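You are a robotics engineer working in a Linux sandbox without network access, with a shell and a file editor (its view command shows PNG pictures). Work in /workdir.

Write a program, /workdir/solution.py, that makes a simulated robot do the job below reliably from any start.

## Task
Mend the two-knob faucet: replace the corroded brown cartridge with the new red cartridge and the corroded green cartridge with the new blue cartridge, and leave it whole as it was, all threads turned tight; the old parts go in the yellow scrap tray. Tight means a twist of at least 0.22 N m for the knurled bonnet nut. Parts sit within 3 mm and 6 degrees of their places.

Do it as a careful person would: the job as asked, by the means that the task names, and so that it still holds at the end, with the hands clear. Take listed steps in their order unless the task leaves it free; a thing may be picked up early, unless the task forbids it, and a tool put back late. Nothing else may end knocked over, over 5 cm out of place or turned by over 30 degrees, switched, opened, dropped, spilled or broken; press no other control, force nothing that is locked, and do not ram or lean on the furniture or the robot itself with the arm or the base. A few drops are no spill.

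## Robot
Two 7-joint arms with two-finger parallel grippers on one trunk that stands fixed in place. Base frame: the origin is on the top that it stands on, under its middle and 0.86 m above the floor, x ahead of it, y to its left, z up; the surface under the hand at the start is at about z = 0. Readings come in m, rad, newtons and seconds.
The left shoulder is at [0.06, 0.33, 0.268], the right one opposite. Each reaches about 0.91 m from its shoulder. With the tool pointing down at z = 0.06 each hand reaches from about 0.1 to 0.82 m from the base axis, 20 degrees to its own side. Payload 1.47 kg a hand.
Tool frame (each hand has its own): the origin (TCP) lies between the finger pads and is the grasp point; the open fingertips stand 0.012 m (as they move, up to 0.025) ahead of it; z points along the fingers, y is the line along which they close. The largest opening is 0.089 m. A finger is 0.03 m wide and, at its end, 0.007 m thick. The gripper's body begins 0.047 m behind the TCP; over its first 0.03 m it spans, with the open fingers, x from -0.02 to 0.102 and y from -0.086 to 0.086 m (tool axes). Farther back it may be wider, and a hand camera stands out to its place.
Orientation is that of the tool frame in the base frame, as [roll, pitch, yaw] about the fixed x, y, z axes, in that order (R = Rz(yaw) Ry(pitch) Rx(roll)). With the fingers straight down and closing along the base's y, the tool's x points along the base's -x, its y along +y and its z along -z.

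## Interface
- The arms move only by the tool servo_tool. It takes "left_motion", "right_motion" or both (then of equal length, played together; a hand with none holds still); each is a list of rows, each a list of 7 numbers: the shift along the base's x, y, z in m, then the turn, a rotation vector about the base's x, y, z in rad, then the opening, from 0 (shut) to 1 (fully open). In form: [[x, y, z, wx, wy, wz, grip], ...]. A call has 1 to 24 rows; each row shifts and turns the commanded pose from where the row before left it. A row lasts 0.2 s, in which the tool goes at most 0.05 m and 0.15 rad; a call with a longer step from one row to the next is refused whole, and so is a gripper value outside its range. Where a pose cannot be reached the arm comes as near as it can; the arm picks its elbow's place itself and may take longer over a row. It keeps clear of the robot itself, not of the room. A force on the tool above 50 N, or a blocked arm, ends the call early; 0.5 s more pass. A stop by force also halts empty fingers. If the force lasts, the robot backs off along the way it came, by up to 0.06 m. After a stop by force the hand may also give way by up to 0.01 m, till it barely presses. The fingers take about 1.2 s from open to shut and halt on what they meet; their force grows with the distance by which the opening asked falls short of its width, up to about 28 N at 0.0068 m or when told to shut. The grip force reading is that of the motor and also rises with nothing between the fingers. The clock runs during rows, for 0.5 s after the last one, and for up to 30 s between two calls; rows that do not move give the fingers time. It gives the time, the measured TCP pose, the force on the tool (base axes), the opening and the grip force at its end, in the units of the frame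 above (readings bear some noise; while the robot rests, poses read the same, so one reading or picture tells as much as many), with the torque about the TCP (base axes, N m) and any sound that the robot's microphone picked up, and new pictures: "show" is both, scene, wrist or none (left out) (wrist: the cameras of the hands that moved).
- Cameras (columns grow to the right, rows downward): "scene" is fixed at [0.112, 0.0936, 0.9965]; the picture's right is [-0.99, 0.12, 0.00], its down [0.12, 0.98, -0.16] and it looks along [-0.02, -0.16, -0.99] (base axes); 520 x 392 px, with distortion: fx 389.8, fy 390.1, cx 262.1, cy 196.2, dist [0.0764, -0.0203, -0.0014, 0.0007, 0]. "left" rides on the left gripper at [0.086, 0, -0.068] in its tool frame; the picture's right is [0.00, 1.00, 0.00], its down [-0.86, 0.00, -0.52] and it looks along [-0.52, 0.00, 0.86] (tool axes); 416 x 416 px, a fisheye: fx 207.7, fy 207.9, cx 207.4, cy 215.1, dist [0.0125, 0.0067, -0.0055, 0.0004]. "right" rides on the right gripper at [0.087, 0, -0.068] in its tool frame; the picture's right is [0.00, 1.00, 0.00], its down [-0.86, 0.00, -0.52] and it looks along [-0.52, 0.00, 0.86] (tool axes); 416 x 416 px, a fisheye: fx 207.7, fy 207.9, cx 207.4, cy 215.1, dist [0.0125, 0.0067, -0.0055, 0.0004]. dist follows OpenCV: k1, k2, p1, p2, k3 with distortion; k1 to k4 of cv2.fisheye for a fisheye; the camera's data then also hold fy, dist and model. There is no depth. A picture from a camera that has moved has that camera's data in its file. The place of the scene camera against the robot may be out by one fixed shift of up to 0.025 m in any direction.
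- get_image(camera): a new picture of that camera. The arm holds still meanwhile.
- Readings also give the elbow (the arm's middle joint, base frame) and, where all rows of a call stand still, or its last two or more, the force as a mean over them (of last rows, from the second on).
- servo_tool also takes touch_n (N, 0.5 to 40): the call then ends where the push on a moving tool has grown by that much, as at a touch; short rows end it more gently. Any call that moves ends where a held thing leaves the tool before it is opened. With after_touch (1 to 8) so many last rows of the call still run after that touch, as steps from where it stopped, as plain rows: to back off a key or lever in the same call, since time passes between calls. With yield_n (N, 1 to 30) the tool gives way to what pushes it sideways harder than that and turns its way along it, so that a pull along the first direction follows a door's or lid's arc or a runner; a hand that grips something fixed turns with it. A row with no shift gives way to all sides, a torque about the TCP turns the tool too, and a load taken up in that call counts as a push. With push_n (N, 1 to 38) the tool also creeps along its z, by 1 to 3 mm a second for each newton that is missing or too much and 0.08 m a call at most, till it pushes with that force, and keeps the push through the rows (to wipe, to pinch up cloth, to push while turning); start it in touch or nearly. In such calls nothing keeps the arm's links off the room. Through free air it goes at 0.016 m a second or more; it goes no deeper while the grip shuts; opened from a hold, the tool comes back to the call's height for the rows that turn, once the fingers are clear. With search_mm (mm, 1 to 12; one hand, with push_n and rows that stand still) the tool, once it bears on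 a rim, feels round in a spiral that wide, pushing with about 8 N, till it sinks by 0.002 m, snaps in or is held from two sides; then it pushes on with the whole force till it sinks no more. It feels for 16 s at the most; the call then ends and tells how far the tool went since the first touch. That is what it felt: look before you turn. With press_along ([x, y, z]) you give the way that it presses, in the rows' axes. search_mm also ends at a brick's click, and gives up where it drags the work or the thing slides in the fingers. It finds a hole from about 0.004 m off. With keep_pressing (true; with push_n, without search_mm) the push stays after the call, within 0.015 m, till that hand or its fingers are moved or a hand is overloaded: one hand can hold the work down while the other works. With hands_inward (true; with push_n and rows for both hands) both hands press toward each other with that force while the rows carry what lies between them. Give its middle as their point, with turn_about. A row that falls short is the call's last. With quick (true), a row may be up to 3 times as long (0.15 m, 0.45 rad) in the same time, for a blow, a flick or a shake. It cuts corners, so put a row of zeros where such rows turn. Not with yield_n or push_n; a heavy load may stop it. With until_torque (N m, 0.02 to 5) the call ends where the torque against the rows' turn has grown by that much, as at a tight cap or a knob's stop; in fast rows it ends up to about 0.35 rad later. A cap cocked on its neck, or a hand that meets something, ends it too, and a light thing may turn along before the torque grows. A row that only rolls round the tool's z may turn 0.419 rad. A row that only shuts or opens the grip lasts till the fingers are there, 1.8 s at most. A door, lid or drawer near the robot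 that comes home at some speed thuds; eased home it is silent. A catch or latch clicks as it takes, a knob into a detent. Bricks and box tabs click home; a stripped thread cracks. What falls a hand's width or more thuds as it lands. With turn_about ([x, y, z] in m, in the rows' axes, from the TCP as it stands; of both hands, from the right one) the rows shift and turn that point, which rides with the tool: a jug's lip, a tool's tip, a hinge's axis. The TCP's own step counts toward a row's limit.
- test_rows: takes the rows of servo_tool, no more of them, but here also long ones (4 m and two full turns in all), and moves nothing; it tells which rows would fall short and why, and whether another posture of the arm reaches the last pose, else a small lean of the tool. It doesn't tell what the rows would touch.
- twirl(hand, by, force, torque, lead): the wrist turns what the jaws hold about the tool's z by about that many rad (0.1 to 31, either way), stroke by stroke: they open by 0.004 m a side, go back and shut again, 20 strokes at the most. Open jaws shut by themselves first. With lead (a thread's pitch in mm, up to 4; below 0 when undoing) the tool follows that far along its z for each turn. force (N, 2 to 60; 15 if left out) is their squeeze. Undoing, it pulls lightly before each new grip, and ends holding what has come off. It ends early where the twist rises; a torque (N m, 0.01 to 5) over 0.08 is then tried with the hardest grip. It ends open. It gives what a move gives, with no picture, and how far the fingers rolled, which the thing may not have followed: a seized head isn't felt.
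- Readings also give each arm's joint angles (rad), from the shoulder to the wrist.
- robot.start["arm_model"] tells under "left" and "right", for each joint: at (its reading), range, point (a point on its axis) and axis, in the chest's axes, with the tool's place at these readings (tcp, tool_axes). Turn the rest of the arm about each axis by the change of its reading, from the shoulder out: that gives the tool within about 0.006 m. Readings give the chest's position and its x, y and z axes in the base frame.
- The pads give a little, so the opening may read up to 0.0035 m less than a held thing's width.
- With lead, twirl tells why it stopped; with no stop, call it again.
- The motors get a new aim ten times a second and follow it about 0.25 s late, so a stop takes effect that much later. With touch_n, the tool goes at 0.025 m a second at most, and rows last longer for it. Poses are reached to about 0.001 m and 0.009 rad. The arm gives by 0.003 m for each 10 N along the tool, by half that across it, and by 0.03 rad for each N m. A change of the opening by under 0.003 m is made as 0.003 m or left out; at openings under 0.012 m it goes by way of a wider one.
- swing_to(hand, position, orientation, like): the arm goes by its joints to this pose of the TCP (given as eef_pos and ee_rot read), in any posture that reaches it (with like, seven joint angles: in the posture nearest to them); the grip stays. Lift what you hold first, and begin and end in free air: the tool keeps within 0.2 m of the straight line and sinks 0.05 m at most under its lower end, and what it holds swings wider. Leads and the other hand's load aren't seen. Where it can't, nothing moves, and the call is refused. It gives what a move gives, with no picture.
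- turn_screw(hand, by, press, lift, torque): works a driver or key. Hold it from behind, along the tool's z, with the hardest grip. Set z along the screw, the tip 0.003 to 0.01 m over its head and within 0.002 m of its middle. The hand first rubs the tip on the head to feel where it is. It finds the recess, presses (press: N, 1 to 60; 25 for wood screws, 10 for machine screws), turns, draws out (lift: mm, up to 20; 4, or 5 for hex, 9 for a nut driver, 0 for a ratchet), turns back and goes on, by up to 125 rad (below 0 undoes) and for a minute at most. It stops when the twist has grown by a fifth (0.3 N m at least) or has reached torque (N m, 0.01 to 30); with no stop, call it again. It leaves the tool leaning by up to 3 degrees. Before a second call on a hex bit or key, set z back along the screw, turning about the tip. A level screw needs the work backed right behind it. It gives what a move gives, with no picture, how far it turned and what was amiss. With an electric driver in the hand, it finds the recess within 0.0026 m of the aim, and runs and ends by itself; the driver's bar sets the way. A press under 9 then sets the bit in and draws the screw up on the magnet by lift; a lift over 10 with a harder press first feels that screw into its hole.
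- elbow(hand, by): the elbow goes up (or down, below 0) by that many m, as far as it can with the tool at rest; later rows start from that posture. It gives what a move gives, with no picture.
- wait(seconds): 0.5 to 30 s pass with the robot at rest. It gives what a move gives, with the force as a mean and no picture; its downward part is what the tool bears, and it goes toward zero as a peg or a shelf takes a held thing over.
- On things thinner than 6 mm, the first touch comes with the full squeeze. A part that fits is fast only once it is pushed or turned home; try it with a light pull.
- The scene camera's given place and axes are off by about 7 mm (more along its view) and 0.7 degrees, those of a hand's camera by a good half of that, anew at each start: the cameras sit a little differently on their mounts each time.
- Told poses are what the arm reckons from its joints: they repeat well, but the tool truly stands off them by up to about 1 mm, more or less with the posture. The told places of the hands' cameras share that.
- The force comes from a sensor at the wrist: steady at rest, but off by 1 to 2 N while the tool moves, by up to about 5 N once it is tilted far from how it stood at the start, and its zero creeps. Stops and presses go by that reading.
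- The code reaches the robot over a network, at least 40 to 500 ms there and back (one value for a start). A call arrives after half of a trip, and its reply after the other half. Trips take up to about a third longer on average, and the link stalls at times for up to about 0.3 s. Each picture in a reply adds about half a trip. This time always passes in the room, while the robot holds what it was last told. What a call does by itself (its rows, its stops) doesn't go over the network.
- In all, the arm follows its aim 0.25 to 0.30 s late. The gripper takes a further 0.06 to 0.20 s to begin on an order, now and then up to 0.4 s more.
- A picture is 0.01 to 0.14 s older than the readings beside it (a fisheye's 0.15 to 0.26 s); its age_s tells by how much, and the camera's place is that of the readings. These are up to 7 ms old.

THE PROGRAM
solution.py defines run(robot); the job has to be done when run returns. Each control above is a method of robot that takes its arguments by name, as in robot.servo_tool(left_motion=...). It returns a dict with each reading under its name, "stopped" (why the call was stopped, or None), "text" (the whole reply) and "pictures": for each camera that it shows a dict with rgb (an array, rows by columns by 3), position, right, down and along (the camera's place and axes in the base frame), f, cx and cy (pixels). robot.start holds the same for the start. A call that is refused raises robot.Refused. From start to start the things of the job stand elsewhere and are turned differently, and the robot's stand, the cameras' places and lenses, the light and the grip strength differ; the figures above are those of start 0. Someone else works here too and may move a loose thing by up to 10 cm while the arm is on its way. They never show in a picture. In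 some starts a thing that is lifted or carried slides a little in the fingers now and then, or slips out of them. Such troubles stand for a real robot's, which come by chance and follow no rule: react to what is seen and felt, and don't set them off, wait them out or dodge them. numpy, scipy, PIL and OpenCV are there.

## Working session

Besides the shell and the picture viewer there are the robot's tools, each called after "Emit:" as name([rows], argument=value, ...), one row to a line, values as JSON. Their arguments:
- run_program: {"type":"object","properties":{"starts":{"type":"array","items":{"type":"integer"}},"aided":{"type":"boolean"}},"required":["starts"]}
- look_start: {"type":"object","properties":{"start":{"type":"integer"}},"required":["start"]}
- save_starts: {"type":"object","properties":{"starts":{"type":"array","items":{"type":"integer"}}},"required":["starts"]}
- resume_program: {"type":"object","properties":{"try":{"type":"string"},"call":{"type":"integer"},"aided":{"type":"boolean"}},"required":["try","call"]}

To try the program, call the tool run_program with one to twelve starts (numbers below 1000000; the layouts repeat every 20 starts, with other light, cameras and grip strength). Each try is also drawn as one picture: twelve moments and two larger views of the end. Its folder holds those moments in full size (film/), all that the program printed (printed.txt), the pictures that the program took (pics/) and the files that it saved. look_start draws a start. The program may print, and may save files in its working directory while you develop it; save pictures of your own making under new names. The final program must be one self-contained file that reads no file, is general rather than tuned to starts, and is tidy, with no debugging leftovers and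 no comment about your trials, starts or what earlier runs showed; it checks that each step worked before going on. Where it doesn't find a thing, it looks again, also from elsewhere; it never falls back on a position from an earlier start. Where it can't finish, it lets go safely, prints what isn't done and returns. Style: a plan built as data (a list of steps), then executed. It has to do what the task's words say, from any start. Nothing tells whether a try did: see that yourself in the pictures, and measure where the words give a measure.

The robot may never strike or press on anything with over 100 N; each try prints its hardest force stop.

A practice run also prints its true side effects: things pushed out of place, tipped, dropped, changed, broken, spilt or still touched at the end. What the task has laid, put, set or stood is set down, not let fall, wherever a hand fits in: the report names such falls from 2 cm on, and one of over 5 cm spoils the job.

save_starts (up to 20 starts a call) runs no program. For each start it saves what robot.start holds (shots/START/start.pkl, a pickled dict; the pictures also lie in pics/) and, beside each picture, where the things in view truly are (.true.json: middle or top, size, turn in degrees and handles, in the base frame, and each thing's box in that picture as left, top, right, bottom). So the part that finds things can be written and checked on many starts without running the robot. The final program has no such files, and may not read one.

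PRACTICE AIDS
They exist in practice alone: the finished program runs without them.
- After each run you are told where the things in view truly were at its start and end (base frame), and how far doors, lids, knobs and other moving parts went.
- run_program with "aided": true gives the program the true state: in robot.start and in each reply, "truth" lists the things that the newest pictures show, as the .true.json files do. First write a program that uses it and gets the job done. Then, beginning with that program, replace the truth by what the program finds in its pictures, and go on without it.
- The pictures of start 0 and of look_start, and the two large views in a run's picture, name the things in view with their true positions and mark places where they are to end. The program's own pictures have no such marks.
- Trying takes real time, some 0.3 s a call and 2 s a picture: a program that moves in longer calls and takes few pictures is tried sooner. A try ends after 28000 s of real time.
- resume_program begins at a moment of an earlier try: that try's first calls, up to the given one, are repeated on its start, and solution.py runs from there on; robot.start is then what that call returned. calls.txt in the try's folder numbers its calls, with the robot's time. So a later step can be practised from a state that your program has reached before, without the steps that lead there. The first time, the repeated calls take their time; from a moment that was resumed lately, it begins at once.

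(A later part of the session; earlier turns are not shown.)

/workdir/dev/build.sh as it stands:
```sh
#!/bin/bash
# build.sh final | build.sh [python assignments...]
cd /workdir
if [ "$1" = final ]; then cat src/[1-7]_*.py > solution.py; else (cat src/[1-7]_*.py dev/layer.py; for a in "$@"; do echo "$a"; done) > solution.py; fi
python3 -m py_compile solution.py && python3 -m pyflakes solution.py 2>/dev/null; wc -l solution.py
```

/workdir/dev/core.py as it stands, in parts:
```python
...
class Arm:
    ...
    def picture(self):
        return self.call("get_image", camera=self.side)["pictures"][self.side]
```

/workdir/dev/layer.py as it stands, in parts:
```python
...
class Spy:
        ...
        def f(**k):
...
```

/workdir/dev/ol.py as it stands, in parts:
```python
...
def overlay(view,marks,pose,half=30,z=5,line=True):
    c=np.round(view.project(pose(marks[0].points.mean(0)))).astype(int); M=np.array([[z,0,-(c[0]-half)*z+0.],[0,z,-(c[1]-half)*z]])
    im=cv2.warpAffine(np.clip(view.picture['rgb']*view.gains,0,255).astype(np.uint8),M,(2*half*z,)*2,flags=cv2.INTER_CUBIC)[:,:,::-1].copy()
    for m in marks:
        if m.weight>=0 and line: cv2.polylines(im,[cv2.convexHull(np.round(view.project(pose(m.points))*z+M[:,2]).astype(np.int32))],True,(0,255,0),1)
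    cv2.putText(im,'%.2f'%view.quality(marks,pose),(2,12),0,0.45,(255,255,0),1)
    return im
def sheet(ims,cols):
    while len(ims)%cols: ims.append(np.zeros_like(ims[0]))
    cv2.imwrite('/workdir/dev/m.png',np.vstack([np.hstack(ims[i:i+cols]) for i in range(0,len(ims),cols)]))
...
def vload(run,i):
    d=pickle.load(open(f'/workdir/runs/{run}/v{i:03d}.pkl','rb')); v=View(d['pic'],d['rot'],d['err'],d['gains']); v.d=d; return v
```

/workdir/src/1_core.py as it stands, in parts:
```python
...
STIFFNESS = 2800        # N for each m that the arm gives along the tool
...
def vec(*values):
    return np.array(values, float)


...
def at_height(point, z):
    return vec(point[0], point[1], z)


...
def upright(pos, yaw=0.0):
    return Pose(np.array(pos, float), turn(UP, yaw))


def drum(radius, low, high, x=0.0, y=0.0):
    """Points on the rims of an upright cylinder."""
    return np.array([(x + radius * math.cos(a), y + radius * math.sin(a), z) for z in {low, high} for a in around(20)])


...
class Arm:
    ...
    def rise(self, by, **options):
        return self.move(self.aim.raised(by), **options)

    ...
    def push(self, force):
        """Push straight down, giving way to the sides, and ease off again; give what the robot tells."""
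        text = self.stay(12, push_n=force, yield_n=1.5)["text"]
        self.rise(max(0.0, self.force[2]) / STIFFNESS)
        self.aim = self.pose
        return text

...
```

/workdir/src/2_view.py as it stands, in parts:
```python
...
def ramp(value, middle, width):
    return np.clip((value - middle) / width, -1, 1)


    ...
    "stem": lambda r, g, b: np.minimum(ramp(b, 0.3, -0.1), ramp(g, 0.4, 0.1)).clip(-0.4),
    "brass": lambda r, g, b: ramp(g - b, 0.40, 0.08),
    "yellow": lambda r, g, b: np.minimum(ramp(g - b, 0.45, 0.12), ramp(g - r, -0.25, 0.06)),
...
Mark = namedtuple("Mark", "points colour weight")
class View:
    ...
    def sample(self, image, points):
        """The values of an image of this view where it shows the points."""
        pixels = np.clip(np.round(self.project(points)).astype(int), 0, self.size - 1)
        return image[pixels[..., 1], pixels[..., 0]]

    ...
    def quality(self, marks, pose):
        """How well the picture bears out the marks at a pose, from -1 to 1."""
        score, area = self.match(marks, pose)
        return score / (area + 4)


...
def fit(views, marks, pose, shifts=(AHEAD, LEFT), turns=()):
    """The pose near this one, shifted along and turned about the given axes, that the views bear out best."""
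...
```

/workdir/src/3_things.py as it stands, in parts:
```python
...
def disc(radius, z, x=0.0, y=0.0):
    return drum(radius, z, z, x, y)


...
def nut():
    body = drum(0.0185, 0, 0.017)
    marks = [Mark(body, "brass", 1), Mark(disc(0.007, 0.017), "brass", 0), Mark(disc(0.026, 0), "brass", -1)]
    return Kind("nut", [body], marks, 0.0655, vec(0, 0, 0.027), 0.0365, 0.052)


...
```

View /workdir/dev/m.png

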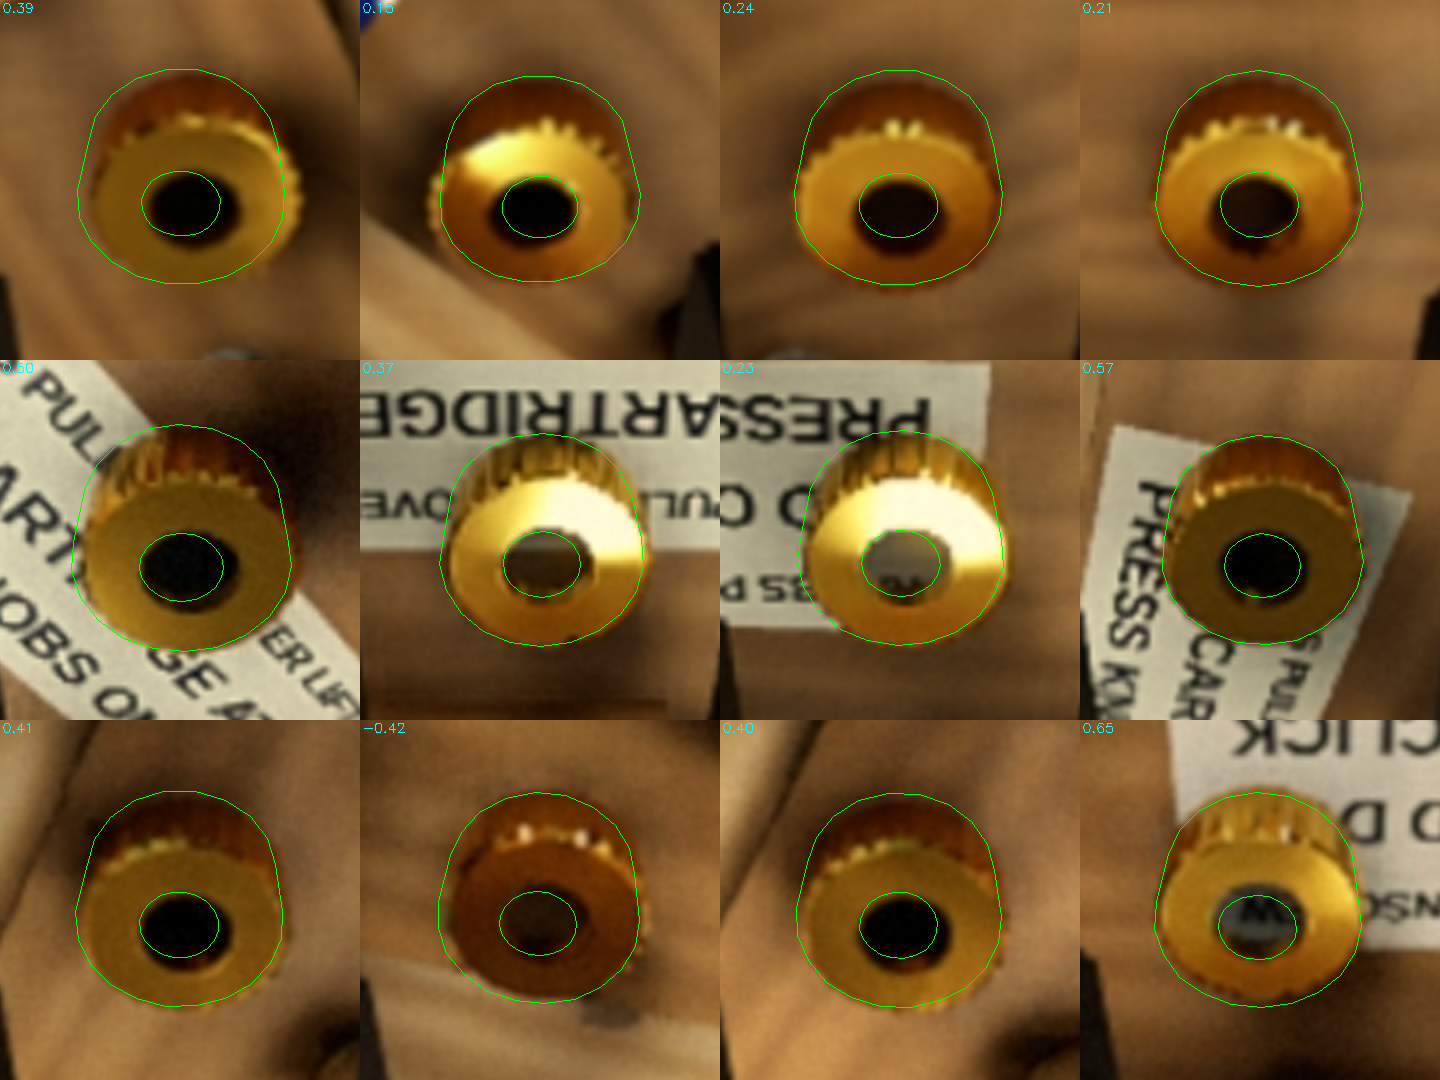

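```bash
cd /workdir; cat > dev/t3.py <<'E'
exec(open('/workdir/dev/ol.py').read())
L=[('021_start6',43),('021_start6',58),('021_start6',61),('021_start6',70),('021_start7',59),('021_start7',86),('021_start7',89),('021_start7',98),('021_start14',44),('024_start14',7),('024_start14',11),('024_start14',25)]
ims=[]
for r,i in L:
    v=vload(r,i); ts=[t for t in v.d['truth'] if 'nut' in t['name'] and t['centre'][2]<0.04]
    pose=upright(vec(*ts[0]['centre'])-(0,0,0.0085))
    rgb=(v.picture['rgb']*v.gains).astype(np.float32); br=rgb.max(2); b=rgb[...,2]/(br+10)
    ring=pose(np.vstack([disc(0.012,0.017),disc(0.014,0.017)])); out=pose(np.vstack([disc(0.034,0),disc(0.04,0)]))
    print(r,i,np.round(np.percentile(v.sample(b,ring),[10,50,90]),2),np.round(np.percentile(v.sample(b,out),[5,50,90]),2), np.round(v.gains,2))
    ims.append(cv2.resize(np.clip(255-b*500,0,255).astype(np.uint8)[30:330,58:358],None,fx=1.2,fy=1.2))
sheet(ims,4)
E
python3 dev/t3.py
```

```text
021_start6 43 [0.07 0.08 0.12] [0.15 0.31 0.36] [0.97 1.   0.89]
021_start6 58 [0.02 0.11 0.37] [0.18 0.34 0.36] [0.97 1.   0.89]
021_start6 61 [0.03 0.08 0.14] [0.25 0.32 0.36] [0.97 1.   0.89]
021_start6 70 [0.03 0.07 0.14] [0.28 0.34 0.39] [0.97 1.   0.89]
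021_start7 59 [0.06 0.09 0.15] [0.18 0.7  0.78] [1.02 1.   0.88]
021_start7 86 [0.03 0.15 0.8 ] [0.22 0.68 0.76] [1.04 1.   0.89]
021_start7 89 [0.05 0.16 0.8 ] [0.19 0.37 0.74] [1.04 1.   0.89]
021_start7 98 [0.03 0.05 0.06] [0.26 0.39 0.73] [1.04 1.   0.89]
021_start14 44 [0.05 0.08 0.11] [0.21 0.37 0.43] [1.03 1.   0.93]
024_start14 7 [0.   0.02 0.05] [0.21 0.3  0.4 ] [1.03 1.   0.93]
024_start14 11 [0.05 0.09 0.13] [0.24 0.37 0.44] [1.03 1.   0.93]
024_start14 25 [0.03 0.11 0.17] [0.14 0.32 0.78] [1.03 1.   0.93]
```

View /workdir/dev/m.png

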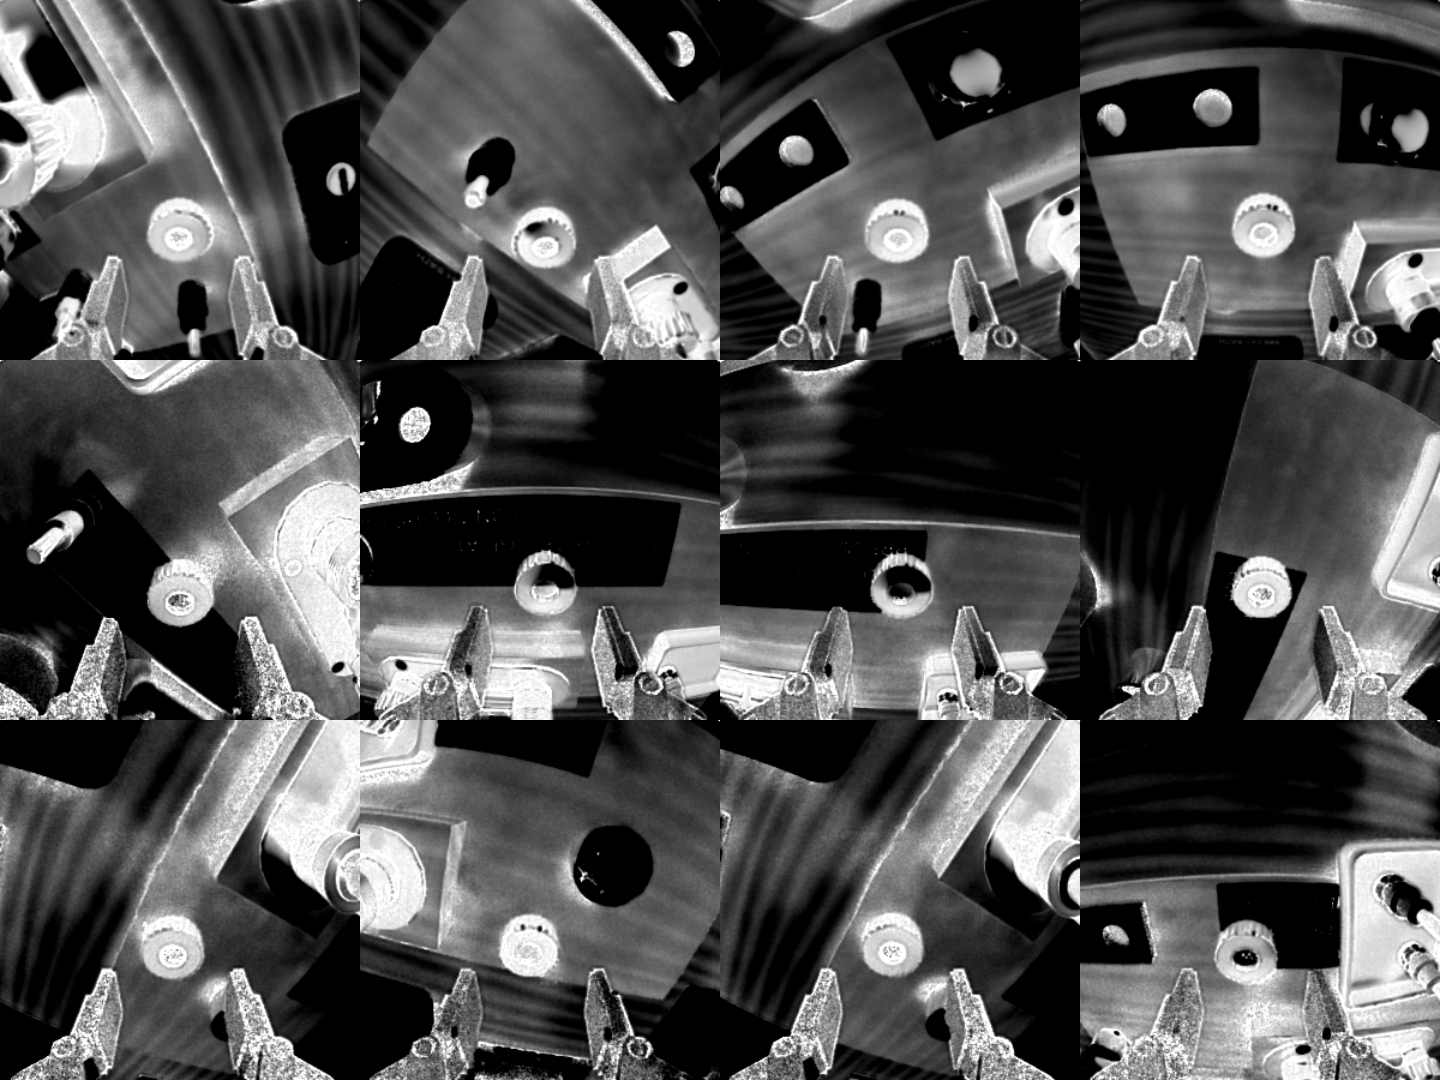

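```bash
cd /workdir; python3 - <<'E'
def sub(p,a,b):
    s=open(p).read(); assert s.count(a)==1,(p,a,s.count(a)); open(p,'w').write(s.replace(a,b))
sub('src/2_view.py','"brass": lambda r, g, b: ramp(g - b, 0.40, 0.08),','"brass": lambda r, g, b: np.maximum(ramp(b + 0.6 * (1 - r), 0.23, -0.07), ramp(g - b, 0.42, 0.08)),')
sub('src/3_things.py','''    body = drum(0.0185, 0, 0.017)
    marks = [Mark(body, "brass", 1), Mark(disc(0.007, 0.017), "brass", 0), Mark(disc(0.026, 0), "brass", -1)]''','''    body = drum(0.018, 0, 0.0162)
    marks = [Mark(body, "brass", 1), Mark(disc(0.008, 0.0162), "brass", 0), Mark(drum(0.024, 0, 0.0162), "brass", -1)]''')
E
cat > dev/t2.py <<'E'
exec(open('/workdir/dev/ol.py').read())
L=[('021_start6',43),('021_start6',58),('021_start6',61),('021_start6',70),('021_start7',59),('021_start7',86),('021_start7',89),('021_start7',98),('021_start14',44),('024_start14',7),('024_start14',11),('024_start14',25)]
ims=[]
for r,i in L:
    v=vload(r,i); ts=[t for t in v.d['truth'] if 'nut' in t['name'] and t['centre'][2]<0.04]
    t=ts[0]; pose=upright(at_height(t['centre'],0.012)); f=fit([v],nut().marks,pose@upright((0.003,0.003,0)))
    print(np.round((f.pos-pose.pos)*1000,1), np.round(v.tool.T@(f.pos-pose.pos)*1000,1),'%.2f'%v.quality(nut().marks,f))
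    ims.append(overlay(v,nut().marks,f,half=45,z=3))
sheet(ims,6)
E
python3 dev/t2.py
```

```text
[ 1.6 -2.2  0. ] [-1.2  2.4 -0. ] 0.87
[ 1.6 -0.1  0. ] [-1.1 -1.2 -0. ] 0.81
[ 2.2 -1.1  0. ] [-2.5  0.   0. ] 0.89
[ 2.  -0.9  0. ] [-2.  -0.9 -0. ] 0.89
[ 1.  -1.7  0. ] [-0.7  1.9 -0. ] 0.86
[1.1 1.5 0. ] [-1.1  1.5 -0. ] 0.41
[0.9 1.6 0. ] [-1.   1.6 -0. ] 0.27
[ 0.6 -0.3  0. ] [-0.4  0.5  0. ] 0.88
[-1.6  0.6  0. ] [-1.2  1.1  0. ] 0.86
[-0.9  1.   0. ] [ 0.6  1.2 -0. ] 0.87
[-1.5  0.7  0. ] [-1.4  0.9  0. ] 0.88
[-0.3 -0.1  0. ] [ 0.3 -0.1  0. ] 0.78
```

View /workdir/dev/m.png

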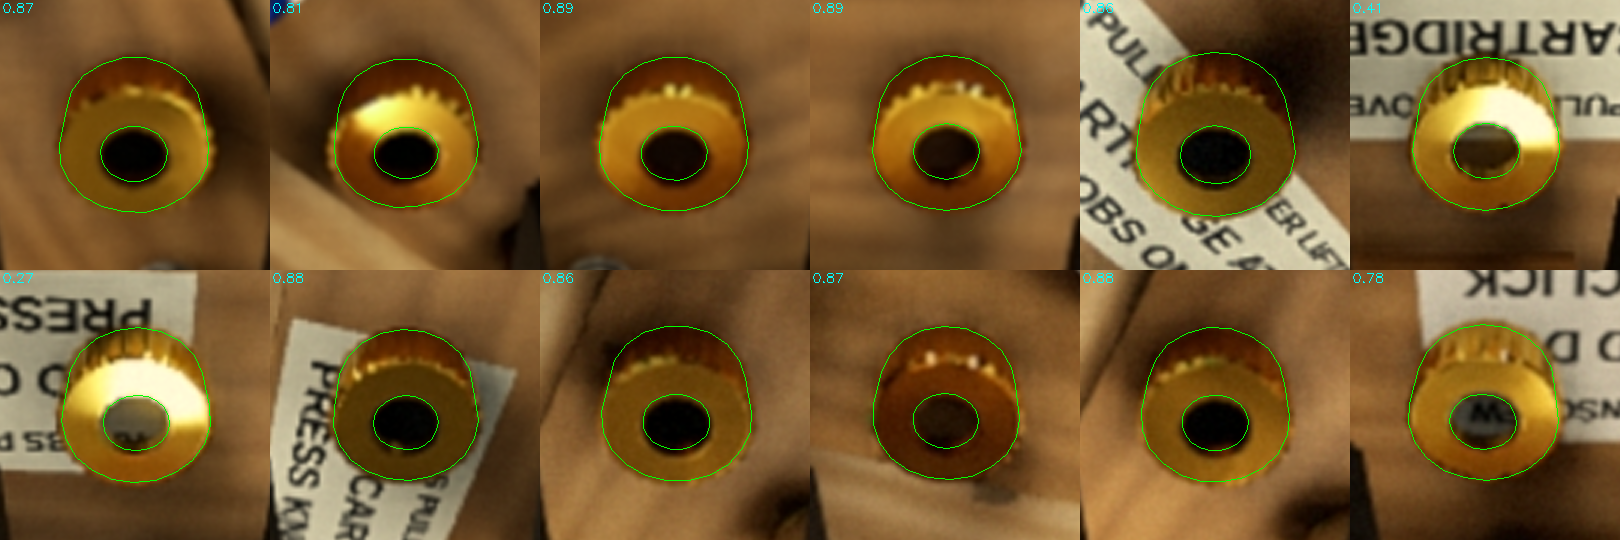

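```bash
cd /workdir; python3 - <<'E'
def sub(p,a,b):
    s=open(p).read(); assert s.count(a)==1,(p,a,s.count(a)); open(p,'w').write(s.replace(a,b))
sub('src/1_core.py','''        self.rise(max(0.0, self.force[2]) / STIFFNESS)
        self.aim = self.pose
''','''        self.rise(max(1.0, self.force[2]) / STIFFNESS, step=0.002, yield_n=1.5)
''')
E
dev/build.sh; nproc; free -g | head -2
```

```text
1528 solution.py
2
               total        used        free      shared  buff/cache   available
Mem:               3           0           3           0           0           3
```

Emit:
run_program(starts=[40,41,42,43,44,45,49,52,56,57,58,59], aided=true)

```text
start 40: the program ran to its end; ended at 1784 s after 1311 calls; force stops 0; side effects: none; picture: runs/025_start40/film.png
truly, at the start (base frame, m): new red cartridge middle [0.096, -0.238, 0.01], turned -89.0 degrees; new blue cartridge middle [0.134, -0.143, 0.03], turned 150.0 degrees; chrome spout cover middle [0.251, 0.02, 0.096], turned -90.0 degrees; red faucet knob middle [0.285, 0.071, 0.106], turned -90.0 degrees; blue faucet knob middle [0.285, -0.031, 0.106], turned -90.0 degrees; scrap top [0.295, 0.228, 0.016], turned -90.0 degrees; brush washer plug middle [0.676, 0.16, 0.192], turned -90.0 degrees; shaker cradle middle [0.455, 0.048, 0.049], turned to -0.0 degrees (shut 0.0, open 8.0); battery charger plug middle [0.676, 0.22, 0.192], turned -90.0 degrees; shaker start key middle [0.41, 0.065, 0.035], slid to -0.0 (shut 0.0, open 0.003); battery charger middle [0.493, 0.2, 0.024], turned -90.0 degrees; rechargeable battery middle [0.486, 0.004, 0.058], turned 0.0 degrees; polish shaker middle [0.448, 0.04, 0.03], turned -90.0 degrees; battery charger cord middle [0.632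, 0.213, 0.059]; yellow scrap tray middle [0.295, 0.228, 0.023], turned -90.0 degrees; faucet body middle [0.285, 0.02, 0.045], turned -90.0 degrees
truly, at the end (base frame, m): chrome spout cover middle [0.251, 0.029, 0.096], turned -90.0 degrees; red faucet knob middle [0.284, 0.079, 0.106], turned -89.0 degrees; blue faucet knob middle [0.284, -0.023, 0.106], turned -92.0 degrees; corroded brown cartridge middle [0.304, 0.21, 0.046], turned -89.0 degrees; corroded green cartridge middle [0.305, 0.263, 0.046], turned 9.0 degrees; scrap top [0.293, 0.236, 0.016], turned -90.0 degrees; gel nail swatch middle [0.222, 0.48, 0.004], turned 0.0 degrees; gel nail swatch middle [0.222, 0.42, 0.004], turned 0.0 degrees; gel nail swatch middle [0.222, 0.36, 0.004], turned 0.0 degrees; nail lamp timer key middle [0.448, 0.438, 0.086], slid to -0.0 (shut 0.0, open 0.003); filling jug middle [0.257, 0.679, 0.063], turned 100.0 degrees; flosser wand middle [0.421, -0.49, 0.126], turned -90.0 degrees; nail lamp middle [0.433, 0.41, 0.042], turned -90.0 degrees; wax warmer dial middle [0.408, 0.64, 0.034], turned to 0.0 degrees (shut 0.0, open 200.0); flosser switch middle [0.442, -0.435, 0.038], turned to -0.0 degrees (shut 0.0, open 50.0); beaker middle [0.21, -0.47, 0.043], turned 0.0 degrees
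truly, parts that move: shaker cradle turns from 0 (shut) to 8 (open) degrees: -0 at the start, -0 to -0 on the way, -0 at the end; shaker start key slides from 0 (shut) to 3 (open) mm: -0 at the start, -0 to -0 on the way, -0 at the end; brush washer key slides from 0 (shut) to 3 (open) mm: -0 at the start, -0 to -0 on the way, -0 at the end; flosser switch turns from 0 (shut) to 50 (open) degrees: -0 at the start, -0 to -0 on the way, -0 at the end; nail lamp timer key slides from 0 (shut) to 3 (open) mm: -0 at the start, -0 to -0 on the way, -0 at the end; charger switch turns from 0 (shut) to 50 (open) degrees: -0 at the start, -0 to -0 on the way, -0 at the end; wax warmer lid turns from 0 (shut) to 105 (open) degrees: -0 at the start, -0 to -0 on the way, -0 at the end; wax warmer dial turns from 0 (shut) to 200 (open) degrees: 0 at the start, 0 to 0 on the way, 0 at the end
stand_up red cartridge: the red cartridge slipped out of the fingers
insert red cartridge: the red cartridge does not sit home
check_scrap brown cartridge: the brown cartridge is not found
check_scrap brown cartridge: the tray is not found
check_scrap brown cartridge: no hand finds a way there
check_scrap brown cartridge: no hand finds a way there
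check_scrap brown cartridge: no hand finds a way there
Not done: check_scrap brown cartridge; check_scrap green cartridge; inspect

start 41: the program ran to its end; ended at 1096 s after 842 calls; force stops 0; side effects: fc new cold is still touched; picture: runs/025_start41/film.png
truly, at the start (base frame, m): new red cartridge middle [0.185, -0.2, 0.03], turned -44.0 degrees; new blue cartridge middle [0.147, -0.135, 0.01], turned 90.0 degrees; chrome spout cover middle [0.301, 0.07, 0.096], turned -90.0 degrees; red faucet knob middle [0.335, 0.121, 0.106], turned -90.0 degrees; blue faucet knob middle [0.335, 0.019, 0.106], turned -90.0 degrees; scrap top [0.345, 0.278, 0.016], turned -90.0 degrees; yellow scrap tray middle [0.345, 0.278, 0.023], turned -90.0 degrees; shaker start key middle [0.46, 0.115, 0.035], slid to -0.0 (shut 0.0, open 0.003); shaker cradle middle [0.505, 0.098, 0.049], turned to -0.0 degrees (shut 0.0, open 8.0); faucet body middle [0.335, 0.07, 0.045], turned -90.0 degrees; battery charger middle [0.543, 0.25, 0.024], turned -90.0 degrees; brush washer key middle [0.46, -0.07, 0.038], slid to -0.0 (shut 0.0, open 0.003); nail lamp timer key middle [0.498, 0.488, 0.086], slid to -0.0 (shut 0.0, open 0.003); polish shaker middle [0.498, 0.09, 0.03], turned -90.0 degrees; rechargeable battery middle [0.536, 0.054, 0.058], turned 0.0 degrees; faucet repair board middle [0.295, 0.07, 0.02], turned -90.0 degrees
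truly, at the end (base frame, m): new red cartridge middle [0.33, 0.119, 0.082], turned -45.0 degrees; new blue cartridge middle [0.233, -0.009, 0.166], turned -84.0 degrees; chrome spout cover middle [0.31, -0.225, 0.052], turned -180.0 degrees; knurled bonnet nut middle [0.331, 0.119, 0.075], turned 122.0 degrees; knurled bonnet nut middle [0.23, 0.239, 0.021], turned 22.0 degrees; red faucet knob middle [0.227, 0.149, 0.028], turned -61.0 degrees; blue faucet knob middle [0.333, -0.104, 0.028], turned -91.0 degrees; corroded brown cartridge middle [0.354, 0.248, 0.046], turned -60.0 degrees; corroded green cartridge middle [0.356, 0.3, 0.046], turned -152.0 degrees; scrap top [0.343, 0.275, 0.016], turned -91.0 degrees; faucet body middle [0.331, 0.068, 0.045], turned -90.0 degrees; faucet repair board middle [0.291, 0.068, 0.02], turned -91.0 degrees; flosser wand middle [0.471, -0.44, 0.126], turned -90.0 degrees; beaker middle [0.26, -0.42, 0.043], turned 0.0 degrees; brush washer key middle [0.46, -0.07, 0.038], slid to -0.0 (shut 0.0, open 0.003); shaker start key middle [0.46, 0.115, 0.035], slid to -0.0 (shut 0.0, open 0.003)
truly, parts that move: shaker start key slides from 0 (shut) to 3 (open) mm: -0 at the start, -0 to -0 on the way, -0 at the end; shaker cradle turns from 0 (shut) to 8 (open) degrees: -0 at the start, -0 to -0 on the way, -0 at the end; brush washer key slides from 0 (shut) to 3 (open) mm: -0 at the start, -0 to -0 on the way, -0 at the end; nail lamp timer key slides from 0 (shut) to 3 (open) mm: -0 at the start, -0 to -0 on the way, -0 at the end; flosser switch turns from 0 (shut) to 50 (open) degrees: -0 at the start, -0 to -0 on the way, -0 at the end; charger switch turns from 0 (shut) to 50 (open) degrees: -0 at the start, -0 to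 -0 on the way, -0 at the end
screw_on red nut: the red nut is not where it was seen
insert blue cartridge: the blue cartridge does not sit home
insert blue cartridge: the blue cartridge did not come down on the surface
insert blue cartridge: the blue cartridge did not come down on the surface
insert blue cartridge: the blue cartridge did not come down on the surface
insert blue cartridge: the blue cartridge did not come down on the surface
park blue cartridge: the blue cartridge did not come down on the surface
park blue cartridge: the blue cartridge did not come down on the surface
park blue cartridge: the blue cartridge did not come down on the surface
park blue cartridge: the blue cartridge did not come down on the surface
park blue cartridge: the blue cartridge did not come down on the surface
Not done: insert blue cartridge; screw_on blue nut; fit_cover cover; fit_knob red knob; fit_knob blue knob; check_scrap brown cartridge; check_scrap green cartridge; inspect

start 42: the program ran to its end; ended at 870 s after 534 calls; force stops 0; side effects: none; picture: runs/025_start42/film.png
truly, at the start (base frame, m): new red cartridge middle [0.223, -0.198, 0.042], turned 151.0 degrees; new blue cartridge middle [0.13, -0.163, 0.03], turned 102.0 degrees; chrome spout cover middle [0.251, 0.07, 0.096], turned -90.0 degrees; red faucet knob middle [0.285, 0.121, 0.106], turned -90.0 degrees; blue faucet knob middle [0.285, 0.019, 0.106], turned -90.0 degrees; scrap top [0.259, 0.217, 0.016], turned -7.0 degrees; charger switch middle [0.465, 0.29, 0.027], turned to -0.0 degrees (shut 0.0, open 50.0); brush washer key middle [0.41, -0.07, 0.038], slid to -0.0 (shut 0.0, open 0.003); battery charger plug middle [0.676, 0.27, 0.192], turned -90.0 degrees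; nail lamp timer key middle [0.448, 0.488, 0.086], slid to -0.0 (shut 0.0, open 0.003); brush washer plug middle [0.676, 0.21, 0.192], turned -90.0 degrees; brush washer middle [0.463, -0.09, 0.073], turned -90.0 degrees; battery charger middle [0.493, 0.25, 0.024], turned -90.0 degrees; nail lamp middle [0.433, 0.46, 0.042], turned -90.0 degrees; rechargeable battery middle [0.486, 0.054, 0.058], turned 0.0 degrees; shaker start key middle [0.41, 0.115, 0.035], slid to -0.0 (shut 0.0, open 0.003)
truly, at the end (base frame, m): new red cartridge middle [0.284, 0.123, 0.082], turned 152.0 degrees; new blue cartridge middle [0.13, -0.163, 0.03], turned 102.0 degrees; chrome spout cover middle [0.277, -0.228, 0.052], turned 180.0 degrees; knurled bonnet nut middle [0.285, 0.123, 0.075], turned 21.0 degrees; knurled bonnet nut middle [0.227, -0.099, 0.021], turned 101.0 degrees; red faucet knob middle [0.18, -0.01, 0.028], turned 61.0 degrees; blue faucet knob middle [0.287, -0.098, 0.028], turned -90.0 degrees; corroded green cartridge middle [0.287, -0.049, 0.042], turned 0.0 degrees; scrap top [0.258, 0.218, 0.016], turned -7.0 degrees; faucet body middle [0.285, 0.072, 0.045], turned -90.0 degrees; brush washer key middle [0.41, -0.07, 0.038], slid to -0.0 (shut 0.0, open 0.003); faucet repair board middle [0.245, 0.071, 0.02], turned -90.0 degrees; brush washer middle [0.463, -0.09, 0.073], turned -90.0 degrees; shaker start key middle [0.41, 0.115, 0.035], slid to -0.0 (shut 0.0, open 0.003); flosser wand middle [0.421, -0.44, 0.126], turned -90.0 degrees; rechargeable battery middle [0.486, 0.054, 0.058], turned 0.0 degrees
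truly, parts that move: charger switch turns from 0 (shut) to 50 (open) degrees: -0 at the start, -0 to -0 on the way, -0 at the end; brush washer key slides from 0 (shut) to 3 (open) mm: -0 at the start, -0 to -0 on the way, -0 at the end; nail lamp timer key slides from 0 (shut) to 3 (open) mm: -0 at the start, -0 to -0 on the way, -0 at the end; shaker start key slides from 0 (shut) to 3 (open) mm: -0 at the start, -0 to -0 on the way, -0 at the end; shaker cradle turns from 0 (shut) to 8 (open) degrees: -0 at the start, -0 to -0 on the way, -0 at the end; flosser switch turns from 0 (shut) to 50 (open) degrees: -0 at the start, -0 to -0 on the way, -0 at the end
scrap green cartridge: no hand finds a way there
scrap green cartridge: no hand finds a way there
scrap green cartridge: no hand finds a way there
scrap green cartridge: no hand finds a way there
scrap green cartridge: no hand finds a way there
Not done: scrap green cartridge; insert blue cartridge; screw_on blue nut; fit_cover cover; fit_knob red knob; fit_knob blue knob; check_scrap brown cartridge; check_scrap green cartridge; inspect

start 43: the program ran to its end; ended at 779 s after 540 calls; force stops 0; side effects: none; picture: runs/025_start43/film.png
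truly, at the start (base frame, m): new red cartridge middle [0.378, -0.005, 0.042], turned 17.0 degrees; new blue cartridge middle [0.183, 0.038, 0.03], turned 153.0 degrees; chrome spout cover middle [0.301, 0.12, 0.096], turned -90.0 degrees; red faucet knob middle [0.335, 0.171, 0.106], turned -90.0 degrees; blue faucet knob middle [0.335, 0.069, 0.106], turned -90.0 degrees; scrap top [0.345, 0.328, 0.016], turned -90.0 degrees; yellow scrap tray middle [0.345, 0.328, 0.023], turned -90.0 degrees; faucet body middle [0.335, 0.12, 0.045], turned -90.0 degrees; shaker start key middle [0.46, 0.165, 0.035], slid to -0.0 (shut 0.0, open 0.003); shaker cradle middle [0.505, 0.148, 0.049], turned to -0.0 degrees (shut 0.0, open 8.0); battery charger middle [0.543, 0.3, 0.024], turned -90.0 degrees; brush washer key middle [0.46, -0.02, 0.038], slid to -0.0 (shut 0.0, open 0.003); rechargeable battery middle [0.536, 0.104, 0.058], turned 0.0 degrees; faucet repair board middle [0.295, 0.12, 0.02], turned -90.0 degrees; polish shaker middle [0.498, 0.14, 0.03], turned -90.0 degrees; nail lamp timer key middle [0.498, 0.538, 0.086], slid to -0.0 (shut 0.0, open 0.003)
truly, at the end (base frame, m): new red cartridge middle [0.335, 0.169, 0.082], turned 17.0 degrees; new blue cartridge middle [0.183, 0.038, 0.03], turned 153.0 degrees; chrome spout cover middle [0.286, -0.183, 0.052], turned -180.0 degrees; knurled bonnet nut middle [0.335, 0.169, 0.075], turned 38.0 degrees; knurled bonnet nut middle [0.232, 0.199, 0.021], turned 22.0 degrees; red faucet knob middle [0.301, -0.022, 0.028], turned -151.0 degrees; blue faucet knob middle [0.33, -0.093, 0.028], turned -91.0 degrees; corroded brown cartridge middle [0.358, 0.299, 0.046], turned -92.0 degrees; corroded green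 cartridge middle [0.241, 0.019, 0.042], turned -88.0 degrees; scrap top [0.346, 0.325, 0.016], turned -90.0 degrees; faucet repair board middle [0.295, 0.117, 0.02], turned -90.0 degrees; faucet body middle [0.335, 0.118, 0.045], turned -90.0 degrees; brush washer key middle [0.46, -0.02, 0.038], slid to -0.0 (shut 0.0, open 0.003); shaker start key middle [0.46, 0.165, 0.035], slid to -0.0 (shut 0.0, open 0.003); nail lamp timer key middle [0.498, 0.538, 0.086], slid to -0.0 (shut 0.0, open 0.003); brush washer middle [0.513, -0.04, 0.073], turned -90.0 degrees
truly, parts that move: shaker start key slides from 0 (shut) to 3 (open) mm: -0 at the start, -0 to -0 on the way, -0 at the end; shaker cradle turns from 0 (shut) to 8 (open) degrees: -0 at the start, -0 to -0 on the way, -0 at the end; brush washer key slides from 0 (shut) to 3 (open) mm: -0 at the start, -0 to -0 on the way, -0 at the end; nail lamp timer key slides from 0 (shut) to 3 (open) mm: -0 at the start, -0 to -0 on the way, -0 at the end; flosser switch turns from 0 (shut) to 50 (open) degrees: -0 at the start, -0 to -0 on the way, -0 at the end; charger switch turns from 0 (shut) to 50 (open) degrees: -0 at the start, -0 to -0 on the way, -0 at the end
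scrap green cartridge: no hand finds a way there
scrap green cartridge: no hand finds a way there
scrap green cartridge: no hand finds a way there
scrap green cartridge: no hand finds a way there
scrap green cartridge: no hand finds a way there
Not done: scrap green cartridge; insert blue cartridge; screw_on blue nut; fit_cover cover; fit_knob red knob; fit_knob blue knob; check_scrap brown cartridge; check_scrap green cartridge; inspect

start 44: the program ran to its end; ended at 188 s after 154 calls; force stops 0; side effects: none; picture: runs/025_start44/film.png
truly, at the start (base frame, m): new red cartridge middle [0.423, -0.151, 0.026], turned -87.0 degrees; new blue cartridge middle [0.149, -0.223, 0.01], turned -89.0 degrees; chrome spout cover middle [0.301, -0.03, 0.096], turned -90.0 degrees; red faucet knob middle [0.335, 0.021, 0.106], turned -90.0 degrees; blue faucet knob middle [0.335, -0.081, 0.106], turned -90.0 degrees; scrap top [0.345, 0.178, 0.016], turned -90.0 degrees; shaker cradle middle [0.505, -0.002, 0.049], turned to -0.0 degrees (shut 0.0, open 8.0); shaker start key middle [0.46, 0.015, 0.035], slid to -0.0 (shut 0.0, open 0.003); charger switch middle [0.515, 0.19, 0.027], turned to -0.0 degrees (shut 0.0, open 50.0); brush washer key middle [0.46, -0.17, 0.038], slid to -0.0 (shut 0.0, open 0.003); battery charger middle [0.543, 0.15, 0.024], turned -90.0 degrees; yellow scrap tray middle [0.345, 0.178, 0.023], turned -90.0 degrees; rechargeable battery middle [0.536, -0.046, 0.058], turned 0.0 degrees; brush washer plug middle [0.726, 0.11, 0.192], turned -90.0 degrees; battery charger plug middle [0.726, 0.17, 0.192], turned -90.0 degrees; polish shaker middle [0.498, -0.01, 0.03], turned -90.0 degrees
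truly, at the end (base frame, m): new red cartridge middle [0.423, -0.151, 0.026], turned -87.0 degrees; new blue cartridge middle [0.149, -0.223, 0.01], turned -89.0 degrees; chrome spout cover middle [0.301, -0.03, 0.096], turned -90.0 degrees; blue faucet knob middle [0.335, -0.081, 0.106], turned -90.0 degrees; scrap top [0.345, 0.178, 0.016], turned -90.0 degrees; faucet body middle [0.335, -0.03, 0.045], turned -90.0 degrees; faucet repair board middle [0.295, -0.03, 0.02], turned -90.0 degrees; flosser wand middle [0.471, -0.54, 0.126], turned -90.0 degrees; beaker middle [0.26, -0.52, 0.043], turned 0.0 degrees; flosser switch middle [0.492, -0.485, 0.038], turned to -0.0 degrees (shut 0.0, open 50.0); brush washer key middle [0.46, -0.17, 0.038], slid to -0.0 (shut 0.0, open 0.003); water flosser middle [0.551, -0.51, 0.088], turned -90.0 degrees; brush washer middle [0.513, -0.19, 0.073], turned -90.0 degrees; shaker start key middle [0.46, 0.015, 0.035], slid to -0.0 (shut 0.0, open 0.003); toothbrush dock middle [0.59, -0.35, 0.021], turned -90.0 degrees; shaker cradle middle [0.505, -0.002, 0.049], turned to -0.0 degrees (shut 0.0, open 8.0)
truly, parts that move: shaker cradle turns from 0 (shut) to 8 (open) degrees: -0 at the start, -0 to -0 on the way, -0 at the end; shaker start key slides from 0 (shut) to 3 (open) mm: -0 at the start, -0 to -0 on the way, -0 at the end; charger switch turns from 0 (shut) to 50 (open) degrees: -0 at the start, -0 to -0 on the way, -0 at the end; brush washer key slides from 0 (shut) to 3 (open) mm: -0 at the start, -0 to -0 on the way, -0 at the end; flosser switch turns from 0 (shut) to 50 (open) degrees: -0 at the start, -0 to -0 on the way, -0 at the end; nail lamp timer key slides from 0 (shut) to 3 (open) mm: -0 at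 the start, -0 to -0 on the way, -0 at the end; wax warmer lid turns from 0 (shut) to 105 (open) degrees: -0 at the start, -0 to -0 on the way, -0 at the end; wax warmer dial turns from 0 (shut) to 200 (open) degrees: 0 at the start, 0 to 0 on the way, 0 at the end
stand_up red cartridge: no hand finds a way there
stand_up red cartridge: no hand finds a way there
stand_up red cartridge: no hand finds a way there
stand_up red cartridge: no hand finds a way there
stand_up red cartridge: no hand finds a way there
Not done: stand_up red cartridge; stand_up blue cartridge; take_off blue knob; take_off red knob; take_off cover; take_off red nut; scrap brown cartridge; insert red cartridge; screw_on red nut; take_off blue nut; scrap green cartridge; insert blue cartridge; screw_on blue nut; fit_cover cover; fit_knob red knob; fit_knob blue knob; check_scrap brown cartridge; check_scrap green cartridge; inspect

start 45: the program ran to its end; ended at 671 s after 818 calls; force stops 0; side effects: none; picture: runs/025_start45/film.png
truly, at the start (base frame, m): new red cartridge middle [0.243, -0.296, 0.01], turned 8.0 degrees; new blue cartridge middle [0.22, -0.14, 0.042], turned -144.0 degrees; chrome spout cover middle [0.251, 0.02, 0.096], turned -90.0 degrees; red faucet knob middle [0.285, 0.071, 0.106], turned -90.0 degrees; blue faucet knob middle [0.285, -0.031, 0.106], turned -90.0 degrees; scrap top [0.161, 0.01, 0.016], turned 6.0 degrees; brush washer key middle [0.41, -0.12, 0.038], slid to -0.0 (shut 0.0, open 0.003); shaker cradle middle [0.455, 0.048, 0.049], turned to -0.0 degrees (shut 0.0, open 8.0); shaker start key middle [0.41, 0.065, 0.035], slid to -0.0 (shut 0.0, open 0.003); brush washer middle [0.463, -0.14, 0.073], turned -90.0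 degrees; faucet body middle [0.285, 0.02, 0.045], turned -90.0 degrees; rechargeable battery middle [0.486, 0.004, 0.058], turned 0.0 degrees; brush washer plug middle [0.676, 0.16, 0.192], turned -90.0 degrees; battery charger plug middle [0.676, 0.22, 0.192], turned -90.0 degrees; toothbrush dock plug middle [0.676, -0.24, 0.192], turned -90.0 degrees; polish shaker middle [0.448, 0.04, 0.03], turned -90.0 degrees
truly, at the end (base frame, m): new red cartridge middle [0.231, 0.179, 0.022], turned -89.0 degrees; new blue cartridge middle [0.22, -0.14, 0.042], turned -144.0 degrees; chrome spout cover middle [0.251, 0.02, 0.096], turned -90.0 degrees; red faucet knob middle [0.285, 0.071, 0.106], turned -90.0 degrees; blue faucet knob middle [0.285, -0.031, 0.106], turned -90.0 degrees; scrap top [0.161, 0.01, 0.016], turned 5.0 degrees; faucet body middle [0.285, 0.02, 0.045], turned -90.0 degrees; faucet repair board middle [0.245, 0.02, 0.02], turned -90.0 degrees; yellow scrap tray middle [0.161, 0.01, 0.023], turned 5.0 degrees; gel nail swatch middle [0.222, 0.36, 0.004], turned 0.0 degrees; shaker start key middle [0.41, 0.065, 0.035], slid to -0.0 (shut 0.0, open 0.003); nail lamp timer key middle [0.448, 0.438, 0.086], slid to -0.0 (shut 0.0, open 0.003); charger switch middle [0.465, 0.24, 0.027], turned to -0.0 degrees (shut 0.0, open 50.0); gel nail swatch middle [0.222, 0.42, 0.004], turned 0.0 degrees; shaker cradle middle [0.455, 0.048, 0.049], turned to -0.0 degrees (shut 0.0, open 8.0); polish shaker middle [0.448, 0.04, 0.03], turned -90.0 degrees
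truly, parts that move: brush washer key slides from 0 (shut) to 3 (open) mm: -0 at the start, -0 to -0 on the way, -0 at the end; shaker cradle turns from 0 (shut) to 8 (open) degrees: -0 at the start, -0 to -0 on the way, -0 at the end; shaker start key slides from 0 (shut) to 3 (open) mm: -0 at the start, -0 to -0 on the way, -0 at the end; charger switch turns from 0 (shut) to 50 (open) degrees: -0 at the start, -0 to -0 on the way, -0 at the end; flosser switch turns from 0 (shut) to 50 (open) degrees: -0 at the start, -0 to -0 on the way, -0 at the end; nail lamp timer key slides from 0 (shut) to 3 (open) mm: -0 at the start, -0 to -0 on the way, -0 at the end; wax warmer lid turns from 0 (shut) to 105 (open) degrees: -0 at the start, -0 to -0 on the way, -0 at the end; wax warmer dial turns from 0 (shut) to 200 (open) degrees: 0 at the start, 0 to 0 on the way, 0 at the end
stand_up red cartridge: the red cartridge does not stay upright
stand_up red cartridge: the red cartridge does not stay upright
stand_up red cartridge: the red cartridge does not stay upright
stand_up red cartridge: the red cartridge does not stay upright
stand_up red cartridge: the red cartridge does not stay upright
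Not done: stand_up red cartridge; stand_up blue cartridge; take_off blue knob; take_off red knob; take_off cover; take_off red nut; scrap brown cartridge; insert red cartridge; screw_on red nut; take_off blue nut; scrap green cartridge; insert blue cartridge; screw_on blue nut; fit_cover cover; fit_knob red knob; fit_knob blue knob; check_scrap brown cartridge; check_scrap green cartridge; inspect

start 49: the program ran to its end; ended at 1486 s after 1135 calls; force stops 0; side effects: none; picture: runs/025_start49/film.png
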